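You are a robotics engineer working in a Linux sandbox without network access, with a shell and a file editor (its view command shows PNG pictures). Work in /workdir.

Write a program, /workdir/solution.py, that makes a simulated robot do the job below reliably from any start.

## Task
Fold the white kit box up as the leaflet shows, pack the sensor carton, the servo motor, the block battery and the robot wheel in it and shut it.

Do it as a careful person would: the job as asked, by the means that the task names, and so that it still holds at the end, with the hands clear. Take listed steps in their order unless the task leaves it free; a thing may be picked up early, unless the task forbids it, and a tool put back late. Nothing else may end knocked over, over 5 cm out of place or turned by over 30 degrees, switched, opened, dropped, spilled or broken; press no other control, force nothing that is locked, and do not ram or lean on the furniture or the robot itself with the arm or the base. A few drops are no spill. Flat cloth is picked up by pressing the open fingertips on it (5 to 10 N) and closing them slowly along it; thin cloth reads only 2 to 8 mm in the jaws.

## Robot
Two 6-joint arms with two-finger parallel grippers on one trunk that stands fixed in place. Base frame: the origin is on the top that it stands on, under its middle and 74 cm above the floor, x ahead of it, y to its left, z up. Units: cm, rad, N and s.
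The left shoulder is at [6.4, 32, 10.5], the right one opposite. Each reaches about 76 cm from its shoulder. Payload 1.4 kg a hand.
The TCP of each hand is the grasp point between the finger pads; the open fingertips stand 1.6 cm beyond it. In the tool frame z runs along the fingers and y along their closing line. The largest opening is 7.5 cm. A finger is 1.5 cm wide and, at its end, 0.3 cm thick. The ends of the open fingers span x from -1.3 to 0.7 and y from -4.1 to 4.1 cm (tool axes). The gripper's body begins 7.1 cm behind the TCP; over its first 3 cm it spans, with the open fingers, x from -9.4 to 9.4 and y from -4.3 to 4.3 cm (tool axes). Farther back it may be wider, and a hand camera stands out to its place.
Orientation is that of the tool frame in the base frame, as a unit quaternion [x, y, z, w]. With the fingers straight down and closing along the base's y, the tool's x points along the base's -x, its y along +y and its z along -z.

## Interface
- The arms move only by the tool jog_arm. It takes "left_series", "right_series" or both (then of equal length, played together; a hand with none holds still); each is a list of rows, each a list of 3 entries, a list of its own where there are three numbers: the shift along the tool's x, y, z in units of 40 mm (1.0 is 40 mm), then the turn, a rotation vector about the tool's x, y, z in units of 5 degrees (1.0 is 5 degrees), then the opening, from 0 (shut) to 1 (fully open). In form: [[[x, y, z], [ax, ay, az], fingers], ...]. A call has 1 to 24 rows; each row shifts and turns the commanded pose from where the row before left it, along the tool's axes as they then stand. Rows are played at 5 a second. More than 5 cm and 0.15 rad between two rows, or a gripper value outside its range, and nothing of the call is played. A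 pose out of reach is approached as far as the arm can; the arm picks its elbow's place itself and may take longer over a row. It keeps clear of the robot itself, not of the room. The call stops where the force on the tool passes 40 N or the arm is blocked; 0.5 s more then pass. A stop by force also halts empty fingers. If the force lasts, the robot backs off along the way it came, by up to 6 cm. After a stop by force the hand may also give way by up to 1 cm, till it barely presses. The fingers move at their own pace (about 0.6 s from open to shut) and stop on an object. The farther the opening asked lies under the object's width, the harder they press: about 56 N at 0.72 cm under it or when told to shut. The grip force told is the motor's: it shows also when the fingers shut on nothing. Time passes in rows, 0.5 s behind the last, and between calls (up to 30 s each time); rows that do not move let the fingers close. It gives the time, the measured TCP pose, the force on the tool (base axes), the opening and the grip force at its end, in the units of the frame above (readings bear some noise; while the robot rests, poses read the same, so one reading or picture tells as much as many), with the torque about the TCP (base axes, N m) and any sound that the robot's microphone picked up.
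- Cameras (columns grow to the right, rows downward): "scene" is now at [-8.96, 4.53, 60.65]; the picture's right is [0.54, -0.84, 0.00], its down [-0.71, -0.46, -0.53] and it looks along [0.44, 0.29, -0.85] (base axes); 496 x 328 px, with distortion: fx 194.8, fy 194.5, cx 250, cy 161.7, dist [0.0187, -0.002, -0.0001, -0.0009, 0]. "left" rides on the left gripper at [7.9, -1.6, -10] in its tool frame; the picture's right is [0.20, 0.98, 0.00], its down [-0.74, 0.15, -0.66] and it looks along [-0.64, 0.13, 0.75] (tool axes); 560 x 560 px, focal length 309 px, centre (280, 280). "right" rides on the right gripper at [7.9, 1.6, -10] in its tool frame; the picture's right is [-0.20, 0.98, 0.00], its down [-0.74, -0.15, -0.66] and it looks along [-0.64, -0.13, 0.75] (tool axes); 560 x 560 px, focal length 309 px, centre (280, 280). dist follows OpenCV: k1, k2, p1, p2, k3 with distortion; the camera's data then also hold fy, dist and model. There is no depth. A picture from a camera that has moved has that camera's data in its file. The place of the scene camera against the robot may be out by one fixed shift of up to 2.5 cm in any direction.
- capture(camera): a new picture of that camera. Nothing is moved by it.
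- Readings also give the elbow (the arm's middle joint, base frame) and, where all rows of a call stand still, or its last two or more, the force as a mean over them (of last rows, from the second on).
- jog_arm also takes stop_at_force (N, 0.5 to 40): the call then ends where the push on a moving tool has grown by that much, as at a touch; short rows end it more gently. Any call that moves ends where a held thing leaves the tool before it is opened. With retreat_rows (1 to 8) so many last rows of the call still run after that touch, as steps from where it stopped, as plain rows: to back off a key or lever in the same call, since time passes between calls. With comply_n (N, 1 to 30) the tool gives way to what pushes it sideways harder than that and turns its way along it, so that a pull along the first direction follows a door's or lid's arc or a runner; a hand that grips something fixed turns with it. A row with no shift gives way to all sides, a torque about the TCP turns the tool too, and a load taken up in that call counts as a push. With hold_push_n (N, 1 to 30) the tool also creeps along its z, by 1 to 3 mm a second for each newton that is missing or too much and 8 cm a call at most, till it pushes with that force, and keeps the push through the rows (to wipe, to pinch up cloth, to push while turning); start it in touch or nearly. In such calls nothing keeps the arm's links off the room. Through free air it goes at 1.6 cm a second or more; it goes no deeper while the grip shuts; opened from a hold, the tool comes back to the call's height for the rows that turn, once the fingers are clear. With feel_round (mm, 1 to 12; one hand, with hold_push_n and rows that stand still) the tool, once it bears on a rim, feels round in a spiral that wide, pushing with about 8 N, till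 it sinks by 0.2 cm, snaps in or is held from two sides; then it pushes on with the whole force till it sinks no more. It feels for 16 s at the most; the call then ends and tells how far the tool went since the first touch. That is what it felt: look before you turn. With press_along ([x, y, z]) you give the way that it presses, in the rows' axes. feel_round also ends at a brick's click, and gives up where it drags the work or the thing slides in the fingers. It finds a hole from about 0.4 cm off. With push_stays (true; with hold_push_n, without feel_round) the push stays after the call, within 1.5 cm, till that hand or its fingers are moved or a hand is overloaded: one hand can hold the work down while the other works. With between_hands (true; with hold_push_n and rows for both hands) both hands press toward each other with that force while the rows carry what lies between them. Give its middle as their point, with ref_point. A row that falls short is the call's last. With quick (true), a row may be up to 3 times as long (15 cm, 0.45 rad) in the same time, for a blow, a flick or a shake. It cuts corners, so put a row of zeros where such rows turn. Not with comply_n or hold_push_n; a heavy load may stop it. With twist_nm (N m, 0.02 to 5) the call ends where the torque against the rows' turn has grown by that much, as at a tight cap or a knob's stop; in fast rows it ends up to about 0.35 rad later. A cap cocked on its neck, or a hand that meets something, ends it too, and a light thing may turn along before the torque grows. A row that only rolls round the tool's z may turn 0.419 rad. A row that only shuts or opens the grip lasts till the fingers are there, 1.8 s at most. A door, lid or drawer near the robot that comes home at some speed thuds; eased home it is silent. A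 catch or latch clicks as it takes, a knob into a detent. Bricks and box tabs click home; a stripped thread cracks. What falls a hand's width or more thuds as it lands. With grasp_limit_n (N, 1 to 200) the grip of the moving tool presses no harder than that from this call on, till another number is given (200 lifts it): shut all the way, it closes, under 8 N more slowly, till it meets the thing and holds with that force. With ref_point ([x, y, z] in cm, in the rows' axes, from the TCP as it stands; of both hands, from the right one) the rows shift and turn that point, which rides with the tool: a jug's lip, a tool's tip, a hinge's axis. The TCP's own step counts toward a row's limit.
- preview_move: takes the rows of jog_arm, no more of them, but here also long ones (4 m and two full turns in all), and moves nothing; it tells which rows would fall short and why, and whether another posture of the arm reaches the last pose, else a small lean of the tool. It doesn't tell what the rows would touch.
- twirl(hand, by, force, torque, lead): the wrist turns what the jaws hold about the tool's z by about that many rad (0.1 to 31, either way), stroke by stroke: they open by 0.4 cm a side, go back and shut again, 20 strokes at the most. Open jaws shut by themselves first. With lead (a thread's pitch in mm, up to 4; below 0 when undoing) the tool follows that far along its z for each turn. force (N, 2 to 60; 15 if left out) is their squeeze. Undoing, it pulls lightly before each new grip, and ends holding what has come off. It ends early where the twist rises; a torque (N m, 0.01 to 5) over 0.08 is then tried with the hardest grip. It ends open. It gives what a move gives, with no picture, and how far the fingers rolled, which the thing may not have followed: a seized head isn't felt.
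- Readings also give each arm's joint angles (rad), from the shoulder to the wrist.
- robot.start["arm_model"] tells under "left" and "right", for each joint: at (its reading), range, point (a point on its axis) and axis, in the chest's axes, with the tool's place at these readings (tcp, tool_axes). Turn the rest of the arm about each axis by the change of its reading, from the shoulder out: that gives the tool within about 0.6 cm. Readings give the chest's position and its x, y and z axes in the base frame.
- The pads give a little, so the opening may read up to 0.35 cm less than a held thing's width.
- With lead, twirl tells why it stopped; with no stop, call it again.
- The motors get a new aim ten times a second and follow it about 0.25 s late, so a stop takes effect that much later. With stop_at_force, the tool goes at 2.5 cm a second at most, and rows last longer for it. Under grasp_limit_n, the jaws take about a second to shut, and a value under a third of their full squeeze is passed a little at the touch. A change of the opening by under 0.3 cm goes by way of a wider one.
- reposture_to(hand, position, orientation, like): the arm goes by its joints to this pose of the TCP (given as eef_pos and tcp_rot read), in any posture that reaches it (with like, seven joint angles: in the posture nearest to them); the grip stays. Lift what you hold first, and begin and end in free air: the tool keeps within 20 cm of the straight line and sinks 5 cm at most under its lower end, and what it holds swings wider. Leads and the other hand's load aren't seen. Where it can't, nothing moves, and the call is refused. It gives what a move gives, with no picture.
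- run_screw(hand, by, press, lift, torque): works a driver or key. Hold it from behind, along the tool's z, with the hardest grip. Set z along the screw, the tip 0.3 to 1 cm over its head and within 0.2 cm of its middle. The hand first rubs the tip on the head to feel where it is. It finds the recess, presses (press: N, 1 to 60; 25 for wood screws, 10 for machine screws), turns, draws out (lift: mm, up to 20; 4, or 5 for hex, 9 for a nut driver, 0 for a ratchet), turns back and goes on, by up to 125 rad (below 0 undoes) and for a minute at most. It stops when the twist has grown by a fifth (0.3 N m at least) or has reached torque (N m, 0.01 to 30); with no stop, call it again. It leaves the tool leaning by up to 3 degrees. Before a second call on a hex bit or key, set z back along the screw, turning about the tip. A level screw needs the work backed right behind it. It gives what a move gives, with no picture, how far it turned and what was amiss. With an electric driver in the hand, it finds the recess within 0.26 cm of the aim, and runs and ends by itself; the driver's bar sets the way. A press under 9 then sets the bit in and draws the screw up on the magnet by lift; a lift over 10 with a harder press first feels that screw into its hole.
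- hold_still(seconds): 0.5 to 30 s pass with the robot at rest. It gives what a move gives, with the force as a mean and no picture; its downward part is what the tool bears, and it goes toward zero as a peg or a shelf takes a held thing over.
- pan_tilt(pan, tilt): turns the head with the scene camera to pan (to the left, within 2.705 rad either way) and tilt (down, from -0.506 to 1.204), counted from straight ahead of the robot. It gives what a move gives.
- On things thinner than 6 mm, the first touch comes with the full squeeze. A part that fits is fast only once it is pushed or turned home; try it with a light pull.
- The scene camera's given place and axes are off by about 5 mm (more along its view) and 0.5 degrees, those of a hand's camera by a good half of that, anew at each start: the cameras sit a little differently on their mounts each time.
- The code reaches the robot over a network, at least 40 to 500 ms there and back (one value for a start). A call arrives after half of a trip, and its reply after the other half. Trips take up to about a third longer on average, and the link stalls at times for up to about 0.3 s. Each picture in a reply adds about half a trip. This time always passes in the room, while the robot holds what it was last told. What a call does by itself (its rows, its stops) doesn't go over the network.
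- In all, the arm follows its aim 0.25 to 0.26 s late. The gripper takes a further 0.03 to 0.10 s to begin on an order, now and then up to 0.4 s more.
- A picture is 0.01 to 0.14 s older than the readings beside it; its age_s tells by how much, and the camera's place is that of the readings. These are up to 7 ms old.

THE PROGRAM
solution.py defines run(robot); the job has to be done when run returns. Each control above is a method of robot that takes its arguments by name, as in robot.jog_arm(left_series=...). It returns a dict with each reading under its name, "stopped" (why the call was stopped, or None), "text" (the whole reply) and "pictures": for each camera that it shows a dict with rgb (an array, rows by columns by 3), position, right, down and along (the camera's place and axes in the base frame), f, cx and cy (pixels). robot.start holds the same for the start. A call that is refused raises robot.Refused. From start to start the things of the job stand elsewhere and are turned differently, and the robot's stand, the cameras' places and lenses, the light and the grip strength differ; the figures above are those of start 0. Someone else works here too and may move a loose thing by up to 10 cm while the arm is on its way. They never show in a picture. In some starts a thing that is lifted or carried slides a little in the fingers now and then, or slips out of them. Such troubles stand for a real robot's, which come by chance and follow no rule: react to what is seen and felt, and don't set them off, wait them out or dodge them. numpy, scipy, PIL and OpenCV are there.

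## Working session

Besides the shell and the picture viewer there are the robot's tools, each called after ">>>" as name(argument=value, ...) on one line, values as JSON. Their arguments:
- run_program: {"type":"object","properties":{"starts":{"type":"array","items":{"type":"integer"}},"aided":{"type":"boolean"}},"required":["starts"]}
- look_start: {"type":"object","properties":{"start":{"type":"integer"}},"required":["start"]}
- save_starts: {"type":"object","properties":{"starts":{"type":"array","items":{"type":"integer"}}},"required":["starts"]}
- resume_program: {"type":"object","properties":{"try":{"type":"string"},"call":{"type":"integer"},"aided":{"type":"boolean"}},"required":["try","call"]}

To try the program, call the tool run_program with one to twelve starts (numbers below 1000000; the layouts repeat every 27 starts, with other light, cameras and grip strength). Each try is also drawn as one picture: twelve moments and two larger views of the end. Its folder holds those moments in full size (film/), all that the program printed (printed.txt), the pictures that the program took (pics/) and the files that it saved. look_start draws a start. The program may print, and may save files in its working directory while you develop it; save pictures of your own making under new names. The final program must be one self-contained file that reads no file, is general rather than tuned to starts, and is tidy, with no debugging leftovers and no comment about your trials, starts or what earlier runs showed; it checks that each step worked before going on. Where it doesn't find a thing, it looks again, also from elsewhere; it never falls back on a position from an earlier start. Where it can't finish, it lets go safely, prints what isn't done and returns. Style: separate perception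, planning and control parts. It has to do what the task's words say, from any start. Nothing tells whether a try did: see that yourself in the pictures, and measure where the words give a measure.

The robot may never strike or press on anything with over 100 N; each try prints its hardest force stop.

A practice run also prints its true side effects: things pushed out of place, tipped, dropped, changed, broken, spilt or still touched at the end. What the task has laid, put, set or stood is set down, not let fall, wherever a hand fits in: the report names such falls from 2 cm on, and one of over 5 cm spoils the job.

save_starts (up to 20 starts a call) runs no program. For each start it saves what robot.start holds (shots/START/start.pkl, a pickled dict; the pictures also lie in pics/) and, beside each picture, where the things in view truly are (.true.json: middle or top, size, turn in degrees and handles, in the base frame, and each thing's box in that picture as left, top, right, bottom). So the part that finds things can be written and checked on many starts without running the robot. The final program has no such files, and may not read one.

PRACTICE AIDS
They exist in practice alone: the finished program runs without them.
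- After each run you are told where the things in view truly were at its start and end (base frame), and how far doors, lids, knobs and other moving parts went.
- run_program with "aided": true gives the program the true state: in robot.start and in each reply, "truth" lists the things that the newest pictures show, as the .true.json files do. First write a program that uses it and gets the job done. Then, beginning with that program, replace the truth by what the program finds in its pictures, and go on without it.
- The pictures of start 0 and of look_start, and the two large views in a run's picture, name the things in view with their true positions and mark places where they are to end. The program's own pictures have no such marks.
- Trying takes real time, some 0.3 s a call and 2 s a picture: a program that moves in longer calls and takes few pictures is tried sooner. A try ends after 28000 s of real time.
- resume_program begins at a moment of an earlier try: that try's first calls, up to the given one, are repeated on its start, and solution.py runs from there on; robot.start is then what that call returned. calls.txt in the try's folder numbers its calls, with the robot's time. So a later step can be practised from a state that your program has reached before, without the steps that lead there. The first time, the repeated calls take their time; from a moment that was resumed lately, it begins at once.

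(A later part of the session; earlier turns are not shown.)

```bash
cd /workdir && cat > /tmp/q.py <<'E'
exec(open('/workdir/tools/lib.py').read())
import re
for run in sorted(glob.glob('runs/046_*')+glob.glob('runs/050_*')):
    txt=open(run+'/out.txt').read(); o=''
    ms=list(re.finditer(r'^top +t(\d+)',txt,re.M))[:1]
    if not ms: continue
    log,S=load(run[5:])
    for m in ms:
        i=call_at(log,float(m[1])-.5); E=estimate_at(S,i); r=log[i][2]; 
        for h in sorted(HANDS,key=lambda h:-r[h+'_gripper_width']):
            q=inverse(h,np.array(r[h+'_eef_pos']),Rotation.from_quat(r[h+'_tcp_rot']).as_matrix())[0]; p,R=E.true_pose(h,q); t=(p+R@fingertip(0,0)-E.origin)@E.heading; R=E.heading.T@R
            o+=' %s x%s %s'%(h[0],R[:,0].round(1),t.round(1)) if r[h+'_gripper_width']>.3 else ' z%s %s|'%(R[:,2].round(1),t.round(1))
    print(run[5:],re.sub(' +',' ',o))
log,S=load('054_start158'); txt=open('runs/054_start158/out.txt').read(); i=call_at(log,float(re.search(r'^top +t(\d+)',txt,re.M)[1])-.5); show(log,S,range(i-1,i+7))
log,S=load('054_start137'); txt=open('runs/054_start137/out.txt').read(); i=call_at(log,float(re.search(r'^top +t(\d+)',txt,re.M)[1])-.5); show(log,S,range(i-1,i+7))
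E
python3 /tmp/q.py; grep '##' /tmp/t15.txt; ps aux | grep -c mim/go
```

```text
3Traceback (most recent call last):
  File "/tmp/q.py", line 9, in <module>
    i=call_at(log,float(m[1])-.5); E=estimate_at(S,i); r=log[i][2];
  File "<string>", line 37, in call_at
StopIteration
```

```bash
cd /workdir && sed -i "s/    if not ms: continue/    if not ms or not glob.glob(run+'\/log*.pkl'): continue/" /tmp/q.py && python3 /tmp/q.py; grep '##' /tmp/t15.txt
```

```text
050_start108  r x[ 0. -0.8 0.6] [6.5 0.3 4.1] z[ 0.7 -0.3 -0.7] [ 8. -7.2 7.8]|
050_start111  l x[-0. 0.8 -0.7] [ 6.3 -0. 2.3] z[ 0.6 0.5 -0.6] [ 6.7 -4.8 5.9]|
050_start112  l x[0. 0.8 0.5] [6. 0.4 4.2] z[-0.6 0. -0.8] [4.6 6.3 5.6]|
050_start113  l x[0. 0.9 0.5] [ 6.3 -1.6 3.1] z[ 0.7 0.3 -0.6] [7. 7.3 6.7]|
050_start115  r x[ 0. -0.8 -0.6] [6.2 0.1 2.5] z[ 0.7 0. -0.7] [7.5 5.1 5.6]|
050_start119  r x[-0. -1. 0.3] [6.2 0. 2.7] z[-0.6 0.3 -0.7] [ 4.6 -5.2 5.6]|
050_start124  l x[-0. 0.8 -0.7] [ 6. -0. 3.] z[ 0.7 -0. -0.7] [ 7.6 -4.9 5.7]|
050_start129  l x[-0. 1. 0.3] [ 6.3 -0. 3.1] z[-0.2 -0.7 -0.7] [4.9 2.5 5.4]|
050_start133  r x[-0. 0.8 0.5] [ 6.7 -1.4 3.2] z[-0.6 -0.3 -0.7] [4.8 5.1 5.9]|
371 jog t674.8  r n1 tip[ 6.66 -4.9   6.54] F[ 1. -2. -0.] w0.00 g39  
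372 jog t675.8  r n1 tip[ 6.68 -4.85  5.9 ] F[-1.  4.  2.] w0.00 g39  
373 jog t677.0  r n3 tip[ 6.06 -4.96  4.94] F[ 1.  5. 14.] w0.00 g39  
374 jog t678.3  r n3 tip[ 5.98 -4.98  4.73] F[ 2.  4. 23.] w0.00 g39  
375 jog t680.9  l n6 tip[6.68 2.13 2.  ] F[-3. -1. -0.] w0.84 g41  
376 jog t682.0  r n2 tip[ 5.87 -5.06  4.59] F[ 4. -0. 29.] w0.00 g39  
377 jog t683.9  l n6 tip[6.68 2.07 2.03] F[-3. -3.  0.] w0.84 g39  
378 jog t687.5  l n13 tip[6.44 2.05 2.08] F[-4. -2.  2.] w0.82 g52  
306 jog t603.8  r n1 tip[ 6.5  -4.96  6.55] F[-0.  1. -1.] w0.00 g32  
307 jog t604.7  r n1 tip[ 6.48 -5.    5.59] F[-0.  0.  3.] w0.00 g32  
308 jog t606.0  r n3 tip[ 6.32 -5.05  5.24] F[ 2. -3. 14.] w0.00 g31  
309 jog t607.3  r n3 tip[ 6.16 -5.09  4.99] F[ 2. -0. 23.] w0.00 g32  
310 jog t609.2  l n6 tip[6.11 0.05 2.48] F[-3. -2.  1.] w0.85 g32  
311 jog t610.3  r n2 tip[ 5.94 -4.95  4.75] F[ 2.  0. 26.] w0.00 g32  
312 jog t612.3  l n6 tip[6.12 0.03 2.43] F[-4. -3.  1.] w0.83 g53  
313 jog t616.2  l n13 tip[ 5.94 -0.01  2.19] F[-4. -1.  0.] w0.91 g53  
```

```bash
cd /workdir && cat /tmp/t14.sh exp/r4.py; sleep 200; cat /tmp/t15.txt | cut -c1-200
```

```text
cd /workdir
run(){ python3 mim/go.py exp/r4.py "$@" 2>&1 | grep -vE "^ |^Trace" | sed -E "s/'angles': \{.*'inner wall': ([0-9]+), 'wall top': ([0-9]+), 'front wall': ([0-9]+)\}/L \3 \2 \1/; s/['{}]//g; s/--- seed: ., box: //" | cut -c1-160 | paste - - ; }
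A="box=(22,-14,180)"; B="box=(20,14,-9)"; C="box=(20,-16,-161)"; D="box=(19,7,-22)"; F="angles=L(50,2,16)"
if [ "$1" != limp ]; then
run "seed=1,$A,$F" "seed=2,$A,$F,strong=1.3,arg=.4" "seed=3,$B,$F,strong=1.3" "seed=4,$C,$F,strong=1.2,arg=.5" "seed=9,$C,$F,strong=.7,arg=-.4" > /tmp/a1 &
run "seed=5,$B,$F,strong=.85,arg=-.5" "seed=6,$B,$F,strong=1.4,arg=-.4" "seed=7,$A,$F,strong=1.15,arg=.6" "seed=8,$D,$F,strong=1.5" "seed=10,$D,$F,strong=1,arg=.3"  > /tmp/a2; wait; cat /tmp/a1 /tmp/a2; fi
if [ "$1" != fresh ]; then
run "seed=1,$D,angles=L(50,5,61)" "seed=2,$C,angles=L(48,6,75),strong=1.3" "seed=3,$A,angles=L(45,30,75)" "seed=4,$A,angles=L(50,10,35)" > /tmp/a1 &
run "seed=5,$D,angles=L(40,45,78)" "seed=6,$D,angles=L(52,6,75),arg=.4" "seed=7,$A,angles=L(50,28,26)" "seed=8,$A,angles=L(50,9,50),arg=-.3"  > /tmp/a2; wait; cat /tmp/a1 /tmp/a2; fi
A0={'right side':82,'left side':82,'right front ear':89,'left front ear':89,'right back ear':88,'left back ear':88,'inner wall':12,'wall top':1}
def L(a,b,c): return {**A0,'front wall':a,'wall top':b,'inner wall':c}
SIM=dict(catch=False,angles=A0,mu_f=.45,mu_c=.42,err=.004)
def main(d):
    for h in HANDS: d.park(h)
    n=d.note; d.note=lambda *a:0; d.confirm=lambda *a:0; d.E.x[36:38]+=(ARG or 0)*d.E.heading[:2,0]
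    t=FrontRoll(d.angles,'front wall'); hand,(*arcs,shut)=d.begin(t); t0=d.arms.reading['time']
    d.roll_over(hand,t,*arcs)
    f=lambda: '%s w%.2f %s'%(d.tip(hand).round(1),d.arms.width(hand),[round(d.true_angles()[k]) for k in FRONT_PARTS])
    a=f(); d.follow(hand,shut*2,200); print(d.choice[1:],a,'|',f(),'%.0fs'%(d.arms.reading['time']-t0),((d.sim.true_box()[0]-d.E.origin)@d.E.heading).round(1)[:2],d.sim.hits or '')
## Tucking.TUCKED=103 24 first 20 ok 24.0 max [112.5 117.  119. ]
8 3 1 109.0 l [-0.  -0.2]  |   (19,51) -0.84 -0.14(28,109) 0.56 -0.80(10,99) 0.82 -0.78(7,89) 0.93 0.25(6,89) |   (6,89) -1.19 5.93(7,89) 1.15 0.17(7,89) |   (7,89) -0.25 -0.63(7,89) 1.39 -0.53(-1,83)
12 1 1 113.0 l [ 1.4 -0.2] {('right cam', 'lid flap'): 10.1} |   (26,50) -0.95 -0.08(40,113) -0.59 -0.93(33,107) 1.38 -1.28(4,88) 1.87 0.03(-3,80)
9 4 1 119.0 r [ 0.9 -0. ]  |   (12,56) 0.20 0.31(9,53) 0.03 0.18(11,53) |   (14,53) 0.17 -0.00(13,66) 0.34 0.17(11,61) |   (9,57) -0.54 5.01(16,51) -0.01 0.24(11,51) |   (21,51) -0.88 0.15(33,117) 0.9
15 4 1 113.0 l [0.5 0.2]  |   (14,53) -0.02 -0.54(13,67) 0.15 -0.15(11,57) |   (15,57) 0.09 -0.65(15,71) 0.90 5.02(5,43) 0.92 1.12(5,42) 0.92 -0.29(5,42) |   (11,49) 0.09 -0.72(10,57) 0.41 5.05(5,42) 
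19 4 1 108.0 l [ 1.1 -0.1]  |   (16,50) -0.64 -0.03(22,107) 0.68 -0.39(6,89) 0.87 -0.39(4,87) 1.09 0.28(2,85) |   (2,85) -0.99 5.89(2,85) 1.26 0.17(2,86) |   (2,86) -0.91 5.92(2,86) 0.92 0.12(2,86) | 

## Tucking.SQUEEZE=8;Tucking.TUCKED=104 24 first 22 ok 24.0 max [111. 117. 119.]
12 1 1 111.0 l [ 1.3 -0.2] {('right cam', 'lid flap'): 10.1} |   (26,50) -0.86 -0.30(38,110) -0.16 -1.17(26,104) 1.38 -1.28(4,88) 1.88 0.03(-3,80)
9 4 1 119.0 r [-0.3  0.2]  |   (12,56) -0.16 4.37(14,54) 0.03 0.24(13,54) |   (16,54) 0.03 -0.40(14,69) 0.86 4.80(5,41) 0.88 1.29(5,40) 0.89 0.03(5,40) |   (10,51) 0.07 -0.09(8,51) 0.15 0.13(7,51) |  
15 4 1 113.0 l [0.1 0. ]  |   (14,53) 0.03 -0.59(12,65) 0.15 -0.19(11,57) |   (15,57) 0.26 -0.47(13,67) 0.47 -0.17(11,57) |   (9,57) 0.08 4.39(10,49) 0.32 -0.01(7,49) |   (20,49) -0.89 0.33(29,110) 1.

## FlapTuck.LEAN=-4 24 first 22 ok 24.0 max [111. 117. 119.]
12 1 1 110.0 l [ 1.3 -0.2] {('right cam', 'lid flap'): 10.1} |   (26,50) -0.90 -0.58(39,109) -0.46 -1.44(31,102) 1.33 -1.34(5,88) 1.88 0.02(-3,80)
9 2 1 119.0 r [0.7 0.3]  |   (12,56) -0.36 5.13(16,52) 0.09 0.23(13,52) |   (17,52) -1.13 -0.17(29,111) 0.89 -1.34(5,88) 1.60 1.28(-3,81) 1.60 0.04(-3,81)
15 4 1 113.0 l [0.7 0. ]  |   (14,53) 0.16 -0.46(11,61) 0.17 -0.19(11,58) |   (15,58) 0.05 -0.75(16,73) 1.06 1.09(3,27) 1.04 1.11(4,28) 1.04 -0.36(4,28) |   (9,49) 0.11 -0.59(9,56) 0.41 4.99(5,42) 0.4

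## FlapTuck.HEIGHTS=5.8,5.9,5.6 24 first 20 ok 24.0 max [111.5 117.  119. ]
8 3 1 109.0 l [ 0.2 -0.4] {('left finger-1 0', 'right finger1 0'): 1.0} |   (19,51) -0.72 -0.34(27,108) 0.65 -0.89(9,98) 0.87 -0.89(7,89) 0.97 0.12(6,88) |   (6,88) -1.18 5.93(6,88) 1.15 0.13(6,88) | 
12 1 1 113.0 l [ 1.3 -0.2] {('right cam', 'lid flap'): 10.1} |   (26,50) -0.89 -0.31(39,112) -0.58 -1.11(33,107) 1.40 -1.42(4,87) 1.87 0.03(-3,80)
9 4 1 119.0 r [-0.2 -0. ]  |   (12,56) 0.23 0.11(9,53) 0.05 0.15(11,53) |   (14,53) 0.16 -0.23(13,66) 0.36 0.13(11,61) |   (9,57) 0.13 -0.14(7,48) 0.18 0.13(7,49) |   (18,51) -0.10 0.08(19,102) 1.92 5
15 4 1 113.0 l [0.2 0. ]  |   (14,53) 0.20 -0.43(11,60) 0.20 -0.17(10,58) |   (15,58) 0.12 -0.71(15,70) 0.42 -0.25(11,57) |   (9,57) -0.20 5.00(13,49) 0.30 -0.02(8,49) |   (20,49) -0.92 0.21(29,112) 1
19 4 1 108.0 l [ 1.1 -0.2]  |   (16,50) -0.57 -0.20(21,107) 0.65 -0.58(6,89) 0.89 -0.51(4,87) 1.16 0.14(1,85) |   (1,85) -1.00 5.89(1,85) 1.25 0.16(1,85) |   (1,85) -1.01 5.93(1,85) 0.98 0.18(1,85) | 
```

```bash
cd /workdir && cat > /tmp/q.py <<'E'
exec(open('/workdir/tools/lib.py').read())
import re,sys
for s,t0,t1 in ((147,591,613),(157,767,791),(157,803,824)):
    log,S=load('054_start%d'%s); a,b=call_at(log,t0),call_at(log,t1); E=estimate_at(S,a); print('==',s); T={}
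    for i in range(a,b+1):
        n,k,r=log[i]
        for t in r.get('truth',[]): T[t['name'].replace('white kit box ','')]=t.get('now')
        if 'left_series' not in k: continue
        h='left'; q=inverse(h,np.array(r[h+'_eef_pos']),Rotation.from_quat(r[h+'_tcp_rot']).as_matrix())[0]; p,R=E.true_pose(h,q)
        tips=sorted([((p+R@fingertip(f,r[h+'_gripper_width'])-E.origin)@E.heading).round(1).tolist() for f in (1,-1)])
        print(i,tips,'z',(E.heading.T@R)[:,2].round(2),'F',(np.array(r[h+'_ft_force'])@E.heading).round(0),'g%.0f'%r[h+'_gripper_force'],[round(T.get(x,-1)) for x in FRONT_PARTS])
E
python3 /tmp/q.py | sed 's/  */ /g'
```

```text
== 147
302 [[17.2, 0.3, 0.3], [17.2, 0.3, 0.3]] z [-0.46 -0.25 -0.85] F [-0. -0. 2.] g40 [0, 1, 14]
303 [[16.1, 1.0, 0.2], [16.1, 1.0, 0.2]] z [-0.46 -0.25 -0.85] F [ 2. -4. 2.] g39 [0, 1, 14]
304 [[3.5, 0.3, 6.5], [6.7, 0.1, 4.7]] z [-0.48 -0.24 -0.84] F [4. 3. 4.] g0 [93, 20, 46]
305 [[3.3, 0.4, 5.6], [6.4, 0.1, 3.9]] z [-0.48 -0.24 -0.85] F [ 1. 0. 10.] g3 [93, 27, 56]
306 [[3.3, 0.4, 5.2], [6.5, 0.1, 3.5]] z [-0.47 -0.23 -0.85] F [3. 2. 9.] g2 [93, 28, 62]
307 [[3.2, 0.4, 5.0], [6.6, 0.1, 3.3]] z [-0.47 -0.22 -0.86] F [2. 2. 9.] g2 [93, 28, 63]
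308 [[3.4, 0.3, 4.9], [6.7, 0.0, 3.2]] z [-0.47 -0.22 -0.86] F [ 2. 2. 11.] g2 [92, 28, 65]
309 [[3.4, 0.2, 4.9], [6.7, -0.0, 3.1]] z [-0.47 -0.22 -0.86] F [ 3. 3. 11.] g3 [93, 28, 66]
310 [[3.3, 0.4, 4.8], [6.7, 0.1, 3.0]] z [-0.47 -0.21 -0.86] F [ 3. 5. 12.] g2 [92, 28, 67]
311 [[3.4, 0.3, 4.7], [6.8, 0.0, 2.9]] z [-0.47 -0.2 -0.86] F [ 4. 5. 12.] g3 [92, 28, 68]
312 [[3.3, 0.4, 4.6], [6.6, 0.2, 3.1]] z [-0.43 -0.2 -0.88] F [ 3. 5. 13.] g5 [92, 26, 72]
313 [[3.4, 0.4, 4.4], [6.6, 0.2, 2.9]] z [-0.43 -0.18 -0.88] F [ 4. 5. 14.] g9 [92, 22, 80]
314 [[3.8, 0.1, 1.5], [7.4, 0.0, 0.2]] z [-0.35 -0.17 -0.92] F [0. 1. 1.] g1 [88, 31, 111]
== 157
401 [[17.9, 1.9, 0.2], [17.9, 1.9, 0.2]] z [-0.32 -0.49 -0.81] F [ 2. -1. 4.] g38 [0, 1, 13]
402 [[17.1, 2.3, 0.3], [17.1, 2.3, 0.3]] z [-0.29 -0.52 -0.8 ] F [ 5. -4. 1.] g39 [0, 1, 13]
403 [[4.0, 1.9, 7.0], [7.9, 1.4, 5.5]] z [-0.36 -0.49 -0.8 ] F [ 4. -3. 4.] g0 [67, 14, 78]
404 [[4.6, 1.8, 6.5], [8.0, 1.4, 5.3]] z [-0.32 -0.5 -0.8 ] F [ 5. -1. 7.] g1 [65, 14, 83]
405 [[5.3, 1.7, 5.8], [8.7, 1.4, 4.9]] z [-0.27 -0.52 -0.81] F [ 7. -1. 11.] g1 [56, 14, 95]
406 [[5.1, 1.7, 5.8], [8.5, 1.4, 4.9]] z [-0.26 -0.52 -0.81] F [ 6. 4. 11.] g2 [57, 14, 95]
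407 [[4.9, 1.8, 5.8], [8.3, 1.5, 4.9]] z [-0.25 -0.52 -0.82] F [ 9. -2. 12.] g1 [58, 14, 95]
408 [[4.8, 1.8, 5.7], [8.2, 1.5, 4.9]] z [-0.24 -0.52 -0.82] F [ 7. -0. 12.] g2 [59, 14, 95]
409 [[4.8, 1.8, 5.7], [8.2, 1.5, 4.9]] z [-0.24 -0.52 -0.82] F [ 7. -2. 14.] g1 [58, 14, 95]
410 [[4.7, 1.8, 5.7], [8.1, 1.5, 4.9]] z [-0.24 -0.52 -0.82] F [ 7. -2. 14.] g1 [59, 14, 96]
411 [[4.7, 1.9, 5.7], [8.1, 1.5, 4.9]] z [-0.24 -0.52 -0.82] F [ 7. -2. 13.] g1 [59, 14, 96]
412 [[4.7, 1.9, 5.6], [8.1, 1.5, 4.9]] z [-0.23 -0.52 -0.82] F [ 7. -1. 14.] g2 [59, 14, 96]
413 [[4.6, 1.9, 5.7], [8.0, 1.5, 4.9]] z [-0.24 -0.52 -0.82] F [ 7. -2. 13.] g2 [60, 13, 96]
414 [[4.5, 1.9, 5.7], [7.9, 1.5, 5.0]] z [-0.24 -0.52 -0.82] F [ 7. -3. 12.] g2 [61, 13, 95]
415 [[4.5, 1.9, 5.8], [7.9, 1.5, 5.0]] z [-0.24 -0.52 -0.82] F [ 7. -2. 13.] g1 [61, 12, 95]
416 [[4.5, 1.9, 5.7], [7.9, 1.5, 5.0]] z [-0.24 -0.52 -0.82] F [ 8. -1. 13.] g1 [61, 12, 95]
417 [[6.0, 1.5, 5.0], [8.2, 1.5, 5.0]] z [ 0. -0.55 -0.83] F [ 2. 2. 13.] g0 [60, 13, 107]
418 [[7.3, 1.4, 4.9], [7.3, 1.4, 4.9]] z [ 0.03 -0.55 -0.83] F [1. 2. 7.] g40 [45, 12, 109]
== 157
426 [[4.1, 2.2, 5.0], [10.4, 1.1, 1.0]] z [-0.53 -0.46 -0.71] F [ 4. -2. -0.] g0 [33, 3, 62]
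427 [[3.2, 2.2, 5.9], [9.4, 1.2, 1.8]] z [-0.54 -0.46 -0.71] F [-0. 1. -2.] g0 [38, 3, 62]
428 [[2.4, 2.0, 7.3], [8.6, 1.0, 3.2]] z [-0.55 -0.45 -0.71] F [ 0. 1. -2.] g0 [54, 3, 62]
429 [[2.0, 1.1, 8.7], [8.1, 0.1, 4.6]] z [-0.54 -0.46 -0.7 ] F [ 3. -2. -0.] g0 [66, 3, 62]
430 [[0.4, 0.7, 8.9], [6.5, -0.2, 4.7]] z [-0.55 -0.45 -0.7 ] F [ 4. -1. 1.] g0 [84, 3, 62]
431 [[2.5, 0.4, 6.8], [5.7, -0.1, 4.7]] z [-0.55 -0.45 -0.71] F [ 0. 6. -3.] g3 [94, 4, 65]
432 [[3.0, 0.3, 5.6], [6.0, -0.2, 3.6]] z [-0.54 -0.45 -0.71] F [ 1. -0. 4.] g1 [93, 6, 84]
433 [[3.0, 0.3, 5.4], [6.0, -0.2, 3.5]] z [-0.54 -0.45 -0.71] F [ 5. -2. 9.] g2 [93, 7, 84]
434 [[3.1, 0.3, 5.3], [6.1, -0.2, 3.3]] z [-0.55 -0.44 -0.71] F [3. 0. 8.] g3 [93, 7, 84]
435 [[2.9, 0.3, 5.2], [6.1, -0.2, 3.0]] z [-0.55 -0.44 -0.71] F [ 4. -2. 10.] g3 [93, 8, 85]
436 [[3.0, 0.2, 5.0], [6.1, -0.3, 2.9]] z [-0.54 -0.44 -0.72] F [ 1. 2. 11.] g3 [92, 8, 88]
437 [[2.9, 0.2, 4.9], [6.0, -0.3, 2.7]] z [-0.54 -0.44 -0.72] F [ 4. 1. 12.] g4 [92, 8, 90]
438 [[2.7, 0.2, 4.7], [6.0, -0.3, 2.5]] z [-0.55 -0.43 -0.72] F [ 5. -1. 14.] g14 [92, 6, 95]
439 [[2.8, 0.2, 4.6], [6.0, -0.2, 2.6]] z [-0.51 -0.45 -0.74] F [ 5. 0. 15.] g12 [92, 6, 99]
440 [[3.2, 0.1, 3.0], [6.3, -0.3, 1.1]] z [-0.52 -0.43 -0.73] F [ 1. -0. 1.] g3 [90, 14, 122]
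```

```bash
cd /workdir && sed -i 's/for s,t0,t1 in .*/for s,t0,t1 in eval(sys.argv[1]):/; s/for x in FRONT_PARTS\]/for x in FRONT_PARTS+("left side","right side","left front ear")]/; s/,.z.,(E.heading.T@R)\[:,2\].round(2)//' /tmp/q.py && cp /tmp/q.py tools/roll.py; python3 tools/roll.py "(157,889,906),(157,935,950)" | sed 's/  */ /g; s/,//g'; tools/o.sh 054 141 | grep -A9 "== FrontRoll" | grep -E "^(ready|bent)" | cut -c1-100
```

```text
== 157
470 [[5.9 -3.4 5.7] [11.7 -2.7 0.9]] F [ 1. 0. -1.] g0 [39 4 69 79 82 88]
471 [[4.3 -3.4 7.3] [10.0 -2.8 2.4]] F [ 3. -2. -1.] g0 [42 4 69 79 82 88]
472 [[3.4 -3.2 8.6] [9.0 -2.6 3.7]] F [2. 1. 0.] g0 [60 4 69 79 82 88]
473 [[2.2 -3.0 9.6] [7.8 -2.3 4.6]] F [ 4. -1. -2.] g0 [79 4 69 79 82 88]
474 [[1.1 -2.6 9.5] [6.8 -1.9 4.6]] F [ 6. -2. -2.] g0 [91 4 69 79 82 92]
475 [[3.2 -2.3 7.5] [6.0 -1.9 5.0]] F [3. 3. 0.] g1 [98 4 69 72 77 128]
476 [[3.7 -2.2 5.7] [6.4 -1.9 3.4]] F [ 4. -0. 6.] g1 [99 4 70 70 74 125]
477 [[3.7 -2.1 5.5] [6.5 -1.8 3.2]] F [ 8. -2. 8.] g2 [99 6 68 71 74 126]
478 [[3.7 -2.1 5.5] [6.5 -1.8 3.2]] F [ 7. -2. 8.] g2 [99 6 69 71 74 127]
479 [[3.7 -2.1 5.4] [6.5 -1.7 3.1]] F [ 7. -3. 9.] g3 [99 6 69 71 73 127]
480 [[3.6 -2.1 5.3] [6.6 -1.7 3.0]] F [ 8. -2. 12.] g5 [99 8 68 72 73 129]
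481 [[3.6 -2.1 5.3] [6.6 -1.7 2.8]] F [ 9. -1. 12.] g9 [99 8 70 72 72 130]
482 [[3.5 -2.1 5.2] [6.6 -1.7 2.7]] F [ 9. -2. 15.] g20 [99 4 75 73 72 130]
== 157
500 [[5.2 -3.1 7.0] [11.0 -2.5 2.2]] F [-1. -1. 2.] g0 [58 4 69 75 75 89]
501 [[3.3 -3.2 8.1] [9.1 -2.5 3.3]] F [ 3. -2. -0.] g0 [59 4 69 75 75 89]
502 [[2.2 -3.1 9.3] [7.8 -2.4 4.4]] F [ 3. -1. -2.] g1 [79 4 69 75 75 89]
503 [[0.9 -2.5 9.8] [6.5 -1.8 4.9]] F [ 7. -3. -1.] g1 [95 3 66 75 75 114]
504 [[2.8 -2.2 7.7] [5.6 -1.9 5.2]] F [2. 1. 1.] g1 [104 4 66 68 70 143]
505 [[3.2 -2.1 6.9] [5.9 -1.7 4.5]] F [ 4. -1. 9.] g0 [104 4 66 67 68 144]
506 [[3.2 -2.1 6.9] [5.8 -1.7 4.5]] F [ 4. -1. 10.] g0 [106 4 66 66 67 148]
507 [[3.1 -2.1 6.8] [5.7 -1.6 4.4]] F [ 4. 1. 10.] g0 [107 4 66 65 65 150]
508 [[3.1 -2.0 6.8] [5.7 -1.6 4.3]] F [ 4. -2. 12.] g0 [108 4 66 63 63 150]
509 [[3.1 -2.1 6.8] [5.7 -1.6 4.3]] F [ 1. 1. 11.] g0 [109 4 66 62 62 149]
510 [[3.1 -2.0 6.8] [5.6 -1.6 4.3]] F [-0. 2. 10.] g0 [109 4 66 61 61 150]
511 [[3.7 -2.4 5.4] [6.4 -1.9 3.0]] F [-1. 2. 6.] g3 [105 3 65 62 63 139]
ready t531 [0.6 l -1 -2 28 0] hold [-4 0.] lean 30 box [24.4, -16.5] -161.0
bent t555 [4.2 -1.6 4.6] F[0 -0 -11.] w2.20 FW=110 WT=27 IW=47 S-=63 fe-=154 S+=63 fe+=154
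ready t576 [1.5 r S+ 1 0] FW=60 fe-=89 box [25.5, -16.3] -161.0
ready t595 [1.5 r S- 1 0] box [24.9, -16.6] -161.0
ready t622 [1.0 l -1 0 28 0] hold [-4 0.] lean 42 box [25.0, -16.5] -161.0
bent t642 [5.8 -0.2 0.5] F[2 -0 2.] w2.55 FW=90 WT=35 IW=121 S-=87 fe-=90 S+=87 fe+=90 box [25.0, -1
```

```bash
cd /workdir && cat > /tmp/e.py <<'E'
import sys; sys.path.insert(0,'/workdir/tools')
from ed import sub, cut
S='/workdir/src/c_shapes.py'; J='/workdir/src/e_job.py'
sub(S,"    LAST = 16\n",""); sub(S,"1, self.LAST)","1, self.PUSH - 1)")
sub(S,"TUCKED, SQUEEZE, PUSH = 106, 9, 17","TUCKED, SQUEEZE, PUSH = 104, 8.5, 17")
sub(S,"    LEAN = -7\n",""); sub(S,"self.LEAN)","-5.5)")
sub(S,"(1, 7)) if self.limp","(1, 5.7)) if self.limp"); sub(S,"along - 2.5 * self.limp","along - 1.5 * self.limp")
sub(S,"abs(v) / 3 + (across / 35) ** 2 + cost","abs(v) / 4 + (across / 27) ** 2 + cost")
sub(S,"((28, 0), (20, 0.2))","((28, 0), (22, 0.3))")
sub(S,"self.options = [(abs(lean - across) / 80, (blades, v, lean)) for lean in (-40, -30, -15, 0, 15, 30, 40)]",
      "self.options = [(abs(blades * lean - across) / 80 + (lean > 20) / 4, (blades, v, blades * lean)) for lean in (-40, -30, -15, 0, 15, 28)]")
sub(S,"""        spots, point = [(HALF_LENGTH - 0.55, v, WALL + 0.5) for v in (-6.2, -5, -3.5, 3.5, 5, 6.2)], np.array([-1.2, 0, 0.95])
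        ways = [(level(yaw + half), sway) for half in (0, 180) for yaw in (-60, -45, -25, 0, 25, 45, 60) for sway in (-25, 0, 25)]
""","""        spots = [(HALF_LENGTH - 0.55, v, WALL + 0.5) for v in (-6.2, -5, -3.5, 3.5, 5, 6.2)]
        ways = [(level(yaw + half), sway) for half in (0, 180) for yaw in (-60, -45, -25, 0, 25, 45, 60) for sway in (-25, 0, 25)]
        point = np.array([-0.5, 0, TIP_Z]) - np.outer([1.05 / abs(way[0]) for way, _ in ways], [0.73, 0, 0.68])
""")
sub(S,"np.tile(point, (len(spots) * len(axes), 1))","np.resize(point, (len(spots) * len(axes), 3))")
sub(J,'''    def steer(self, hand, stops):
        """Pushes card along an arc of stops. The aim stays just ahead of the hand, and the force grows till the card gives."""''',
'''    def steer(self, hand, stops, growth=1.0):
        """Pushes card along an arc of stops. The aim stays just ahead of the hand, and the force grows till the card gives.

        `growth` tells how the force's parts along the box's axes take part in that.
        """''')
sub(J,"force=share * stop.force)","force=(1 + (share - 1) * growth) * stop.force)")
sub(J,"""        self.steer(hand, down)
        self.follow(hand, down[-1:])
""","""        try:
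            self.steer(hand, down, Z - 1.4 * X)
        except Blocked:  # the inner wall may give way so suddenly that a finger strikes the table
            if self.sag(hand, down[-1]) < -1.5:
                raise
            self.follow(OTHER[hand], way_into(self.holding[OTHER[hand]])[-2:])
        self.glide(hand, down[-1:])
""")
sub(J,"""        self.holding[hand], eased = better""","""        self.estimate.x[36:38] -= self.estimate.heading[:2, 0] * self.lag(hand, better)[0]
        self.holding[hand], eased = better""")
E
python3 /tmp/e.py; sed -n '/^class Stop/,/^def columns/p' src/c_plan.py; bash /tmp/t14.sh
```

```text
class Stop:
    """One stop of a hand's path: a point of the tool, its place, the tool's axes and the opening.

    With a force, the arm is aimed so far beyond the place that the point presses with that force.
    """

    def __init__(self, place, axes, opening, point=None, force=(0, 0, 0)):
        self.place, self.axes, self.opening = np.array(place, float), axes, opening
        self.point = fingertip(0, 0) if point is None else point
        self.force = np.array(force, float)

    @property
    def tcp(self):
        return self.place - self.axes @ self.point

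    def but(self, **changes):
        return Stop(**{**vars(self), **changes})

    def shifted(self, by):
        return self.but(place=self.place + by)

    def backed(self, by):
        return self.but(place=self.place - by * self.axes[:, 2], force=np.zeros(3))

    def seen_from(self, origin, heading):
        return self.but(place=origin + heading @ self.place, axes=heading @ self.axes, force=heading @ self.force)


def between(a, b, step=1.0, twist=0.1):
    """Stops along the straight way from a to b, without a."""
    start, w = a.tcp + a.axes @ b.point, to_rotvec(b.axes @ a.axes.T)
    n = int(np.ceil(max(np.linalg.norm(b.place - start) / step, np.linalg.norm(w) / twist,
                        abs(b.opening - a.opening) / 2.5, np.linalg.norm(b.force - a.force) / 5, 1)))
    return [Stop(start + t * (b.place - start), from_rotvec(t * w) @ a.axes, a.opening + t * (b.opening - a.opening),
                 b.point, a.force + t * (b.force - a.force)) for t in np.arange(1, n + 1) / n]


def through(stops, step=1.0, twist=0.1):
    return [stop for a, b in zip(stops, stops[1:]) for stop in between(a, b, step, twist)]


def columns(stops):
Changed: the hands do not reach it	Changed: the hands do not reach it
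Changed: the hands do not reach it	Changed: the hands do not reach it
Changed: the hands do not reach it	(22, -14, 180), L 50 2 16 None
(22, -14, 180), L 50 2 16, strong: 1.3 0.4	(20, 14, -9), L 50 2 16, strong: 1.3 None
(20, -16, -161), L 50 2 16, strong: 1.2 0.5	(20, -16, -161), L 50 2 16, strong: 0.7 -0.4
Changed: the hands do not reach it	Changed: the hands do not reach it
Changed: the hands do not reach it	Changed: the hands do not reach it
Changed: the hands do not reach it	(20, 14, -9), L 50 2 16, strong: 0.85 -0.5
(20, 14, -9), L 50 2 16, strong: 1.4 -0.4	(22, -14, 180), L 50 2 16, strong: 1.15 0.6
(19, 7, -22), L 50 2 16, strong: 1.5 None	--- seed: 10, box: (19, 7, -22), L 50 2 16, strong: 1 0.3
Changed: the hands do not reach it	Changed: the hands do not reach it
Changed: the hands do not reach it	Changed: the hands do not reach it
(19, 7, -22), L 50 5 61 None	(20, -16, -161), L 48 6 75, strong: 1.3 None
(22, -14, 180), L 45 30 75 None	(22, -14, 180), L 50 10 35 None
Changed: the hands do not reach it	Changed: the hands do not reach it
Changed: the hands do not reach it	Changed: the hands do not reach it
(19, 7, -22), L 40 45 78 None	(19, 7, -22), L 52 6 75 0.4
(22, -14, 180), L 50 28 26 None	(22, -14, 180), L 50 9 50 -0.3
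```

```bash
cd /workdir && tools/o.sh 054 149 830 | cut -c1-140 | tail -22; echo; tools/o.sh 054 144 | cut -c1-140 | head -40; grep -A9 "^L3/6\|^L9/6" /tmp/dry.txt | cut -c1-120 | head -24; grep -c "^L" /tmp/dry.txt; grep "^L" /tmp/dry.txt | tail -7 | cut -c1-30; grep -c "Not done" /tmp/dry.txt
```

```text
 look l False 40 0.31 
BLOCKED the box is not where it was t897 
== EdgeLift ('wing', 1) t900 
 look l False 41 0.37 
BLOCKED the box is not where it was t903 
== EdgeLift ('wing', 1) t906 
 look l False 47 0.25 
BLOCKED the box is not where it was t909 
== EdgeLift ('wing', 1) t913 
 look l False 39 0.34 
BLOCKED the box is not where it was t916 
== EdgeLift ('wing', 1) t919 
 look l False 42 0.32 
BLOCKED the box is not where it was t923 
== EdgeLift ('wing', 1) t926 
 look l False 40 0.34 
BLOCKED the box is not where it was t929 
== EdgeLift ('wing', 1) t932 
 look l False 40 0.35 
BLOCKED the box is not where it was t936 
Not done: fold the box up, pack the parts, shut the lid (the wing does not stay folded).
end t943 est [18.4 15.3 -111 ]

room [64 58 36 42.] box [14.71 -13.83 10.73] 0.68 tray [35.58 4.67] 0.72 leaflet [-22.02 13.55] 0.47 t0 
== EdgeLift ('side', 1) t63 box [15.2, -13.0] 101.0
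ready t69 [0.4 r 1 0 -3.5] 
lifted t78 [2.9 8.5 1.2] F[1 -6 -18.] w5.14 [2.9 10.8 2.3] [3 6.2 0 ] g0 S+=4 box [15.2, -13.1] 101.0
left t83 [2.4 4.3 10.1] F[1 -2 3.] box [15.3, -13.3] 101.0
== EdgeLift ('side', 1) t83 
ready t88 [0.4 r 1 5 -3.5] 
lifted t98 [3 9.2 1.1] F[2 -6 -18.] w5.45 [3 11.7 2.2] [3.1 6.7 0.1] g4 S+=38
left t102 [7 8.7 10.1] F[0 -0 -0.] S+=13 box [15.2, -13.4] 101.0
== Overbend ('side', 1) t102 
ready t116 [1.6 l 180 8 30] hold [2 -5.] lean 30 
held t159 [-0.8 12.6 0.2] F[-3 -14 -5.] box [14.7, -14.2] 106.0
left t164 [5.3 8.3 13.6] F[1 1 1.] S+=16
== Overbend ('side', 1) t164 
ready t183 [1.3 l 180 18 30] hold [2 0.] lean 30 box [14.7, -14.1] 106.0
held t225 [0.3 12.4 0.1] F[-4 -14 -12.] S+=11 box [14.7, -14.7] 109.0
left t231 [1.8 10.8 14 ] F[1 1 1.] S+=16 box [14.6, -14.7] 109.0
== move ('side', 1) t231 
goal None 0.0 0 t231 
== move ('side', 1) t231 
goal None 0.0 0 t231 
== move ('side', 1) t231 
goal None 0.0 0 t231 
== move ('side', 1) t231 
goal None 0.0 0 t231 
== move ('side', 1) t231 
goal None 0.0 0 t231 
== move ('side', 1) t231 
goal None 0.0 0 t231 
Not done: fold the box up, pack the parts, shut the lid (the side is out of reach).
end t254 box [14.6, -14.6] 109.0 t0 est [13.5 -14.7 17.6]
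L3/6 cpu 7 moves 7: EdgeL:si1[0.5] move:si1 
   >None 0.0 0 EdgeL:si-1[-0.0] move:si1 
   >None 0.0 0 move:si1 
   >None 0.0 0 move:si1 
   >None 0.0 0 move:si1 
   >None 0.0 0 move:si1 
   >None 0.0 0 move:si1 
   >None 0.0 0
L4/6 cpu 40 moves 7: EdgeL:si1[1.4] Overb:si1[2.6] EdgeL:si-1[1.0] Overb:si-1[1.9] move:inwa 
   >[ 24 -10 350.03] 4.0 4[0.8] EdgeL:inwa[0.6] EarFo:frea1[1.5] EarFo:frea-1[2.3] EarFo:baea1[1.6] move:baea-1 
--
L9/6 cpu 14 moves 6: EdgeL:si1[0.3] Overb:si1[1.6] move:si-1 
   >[ 12 -16 70.01] 1.8 37[0.4] 
   !!the hands do not reach it move:si-1 
   >[ 12 -16 70.01] 1.8 37 
   !!the hands do not reach it move:si-1 
   >[ 12 -16 70.01] 1.8 37 
   !!the hands do not reach it move:si-1 
   >[ 12 -16 70.01] 1.8 37 
   !!the hands do not reach it move:si-1 
   >[ 12 -16 70.01] 1.8 37 
21
L15/6 cpu 44 moves 6: EdgeL:si
L19/6 cpu 45 moves 6: EdgeL:si
L20/6 cpu 45 moves 6: EdgeL:si
L21/6 cpu 47 moves 7: EdgeL:si
L22/6 cpu 63 moves 12: EdgeL:s
L23/6 cpu 57 moves 9: EdgeL:si
L25/6 cpu 46 moves 6: EdgeL:si
2
```

```bash
cd /workdir; ls; wc -l src/*.py; diff old/src_054/c_shapes.py src/c_shapes.py
```

```text
__pycache__
dev
exp
last.sh
mim
mk.sh
old
pics
runs
shots
solution.py
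src
start0
tools
view
   234 src/a_geometry.py
   464 src/b_track.py
   234 src/b_zscene.py
   239 src/c_plan.py
   673 src/c_shapes.py
   278 src/c_zplanner.py
   169 src/d_control.py
   781 src/e_job.py
     4 src/f_run.py
  3076 total
82c82
<         spots, point = [(HALF_LENGTH - 0.55, v, WALL + 0.5) for v in (-6.2, -5, -3.5, 3.5, 5, 6.2)], np.array([-1.2, 0, 0.95])
---
>         spots = [(HALF_LENGTH - 0.55, v, WALL + 0.5) for v in (-6.2, -5, -3.5, 3.5, 5, 6.2)]
83a84
>         point = np.array([-0.5, 0, TIP_Z]) - np.outer([1.05 / abs(way[0]) for way, _ in ways], [0.73, 0, 0.68])
91c92
<     return np.repeat(spots, len(axes), 0), np.tile(axes, (len(spots), 1, 1)), np.tile(point, (len(spots) * len(axes), 1)), np.tile(costs, len(spots))
---
>     return np.repeat(spots, len(axes), 0), np.tile(axes, (len(spots), 1, 1)), np.resize(point, (len(spots) * len(axes), 3)), np.tile(costs, len(spots))
317,318c318,319
<         self.options = [(abs(v) / 3 + (across / 35) ** 2 + cost, (blades, v, out, across)) for blades in (1, -1) for v in (-2, 0, 2)
<                         for out, cost in (((40, 0), (33, 0.3)) if self.limp else ((28, 0), (20, 0.2))) for across in (-30, -15, 0, 15, 30)]
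---
>         self.options = [(abs(v) / 4 + (across / 27) ** 2 + cost, (blades, v, out, across)) for blades in (1, -1) for v in (-2, 0, 2)
>                         for out, cost in (((40, 0), (33, 0.3)) if self.limp else ((28, 0), (22, 0.3))) for across in (-30, -15, 0, 15, 30)]
339c340
<         forces = ((start, 90), (1, 7)) if self.limp else (start + np.array([0, 8, 70]), (1.5, 4, 3))
---
>         forces = ((start, 90), (1, 5.7)) if self.limp else (start + np.array([0, 8, 70]), (1.5, 4, 3))
341c342
<         over = [Stop((u, v, z), axes(share), opening, fingertip(finger, opening), (along - 2.5 * self.limp, 0, down))
---
>         over = [Stop((u, v, z), axes(share), opening, fingertip(finger, opening), (along - 1.5 * self.limp, 0, down))
360c361
<         self.options = [(abs(lean - across) / 80, (blades, v, lean)) for lean in (-40, -30, -15, 0, 15, 30, 40)]
---
>         self.options = [(abs(blades * lean - across) / 80 + (lean > 20) / 4, (blades, v, blades * lean)) for lean in (-40, -30, -15, 0, 15, 28)]
492c493,494
<     TUCKED, SQUEEZE, PUSH = 83, 9, 17  # the flap's slope as it enters, the force that takes it there, and that on the lid
---
>     TUCKED, SQUEEZE, PUSH = 104, 8.5, 17  # the flap's angle as it enters, the force that takes it there, and that on the lid
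>     TRIES = (0, 0), (0.3, 0.3), (-0.2, 0.5), (0.6, 0.7)  # how much higher the hands keep, and how much farther they push the flap
508,509c510
<         folded = self.FOLDED, self.FOLDED + self.TUCKED, self.SQUEEZE, 7
<         entered = self.ENTERED, self.ENTERED + self.TUCKED, self.SQUEEZE, self.PUSH
---
>         folded, entered = (self.FOLDED, self.TUCKED, self.SQUEEZE, 7), (self.ENTERED, self.TUCKED, self.SQUEEZE, self.PUSH)
511c512
<                 np.linspace(entered, (*entered[:2], 1, 12), 10))
---
>                 np.linspace(entered, (*entered[:2], 1, self.PUSH - 1), 10))
549c550
<     LOWEST = 5.5
---
>     HEIGHTS = 5.6, 6.0, 5.6  # of the fingertips: under the flap's edge, clear of the front wall, and on top of it
553c554
<         def at(angles, squeeze=0.0, down=0.0):
---
>         def at(height, angles, squeeze=0.0, down=0.0):
555,556c556,557
<             u, _, z = R @ [-27.48, 0, 0] + t
<             return Stop((u + 0.3, self.v, max(z - 1.1, self.LOWEST)), over_lid(blades, across, -2), 0.0, force=(-squeeze, 0, 0.2 * squeeze * (down > 9)))
---
>             edge = R @ [-27.48, 0, 0] + t
>             return Stop((edge[0] + 0.3, self.v, height), over_lid(blades, across, -5.5), 0.0, force=(-squeeze, 0, 0.2 * squeeze * (down > 9)))
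558c559,562
<         ready, (folding, entering, easing) = at(self.still).shifted(1.6 * X), ([at(*step) for step in leg] for leg in self.course)
---
>         under, clear, on_top = self.HEIGHTS
>         folding, entering, easing = ([at(height, *step) for height, step in zip(np.linspace(*heights, len(leg)), leg)]
>                                      for heights, leg in zip(((under, clear), (clear, on_top), (on_top, on_top)), self.course))
>         ready = at(under, self.still).shifted(1.6 * X)
560c564
<         return [[hover, ready], folding, entering, easing + [easing[-1].shifted(3 * X + Z), hover]]
---
>         return [[hover, ready], folding, entering, easing, [easing[-1].shifted(3 * X + Z), hover]]
```

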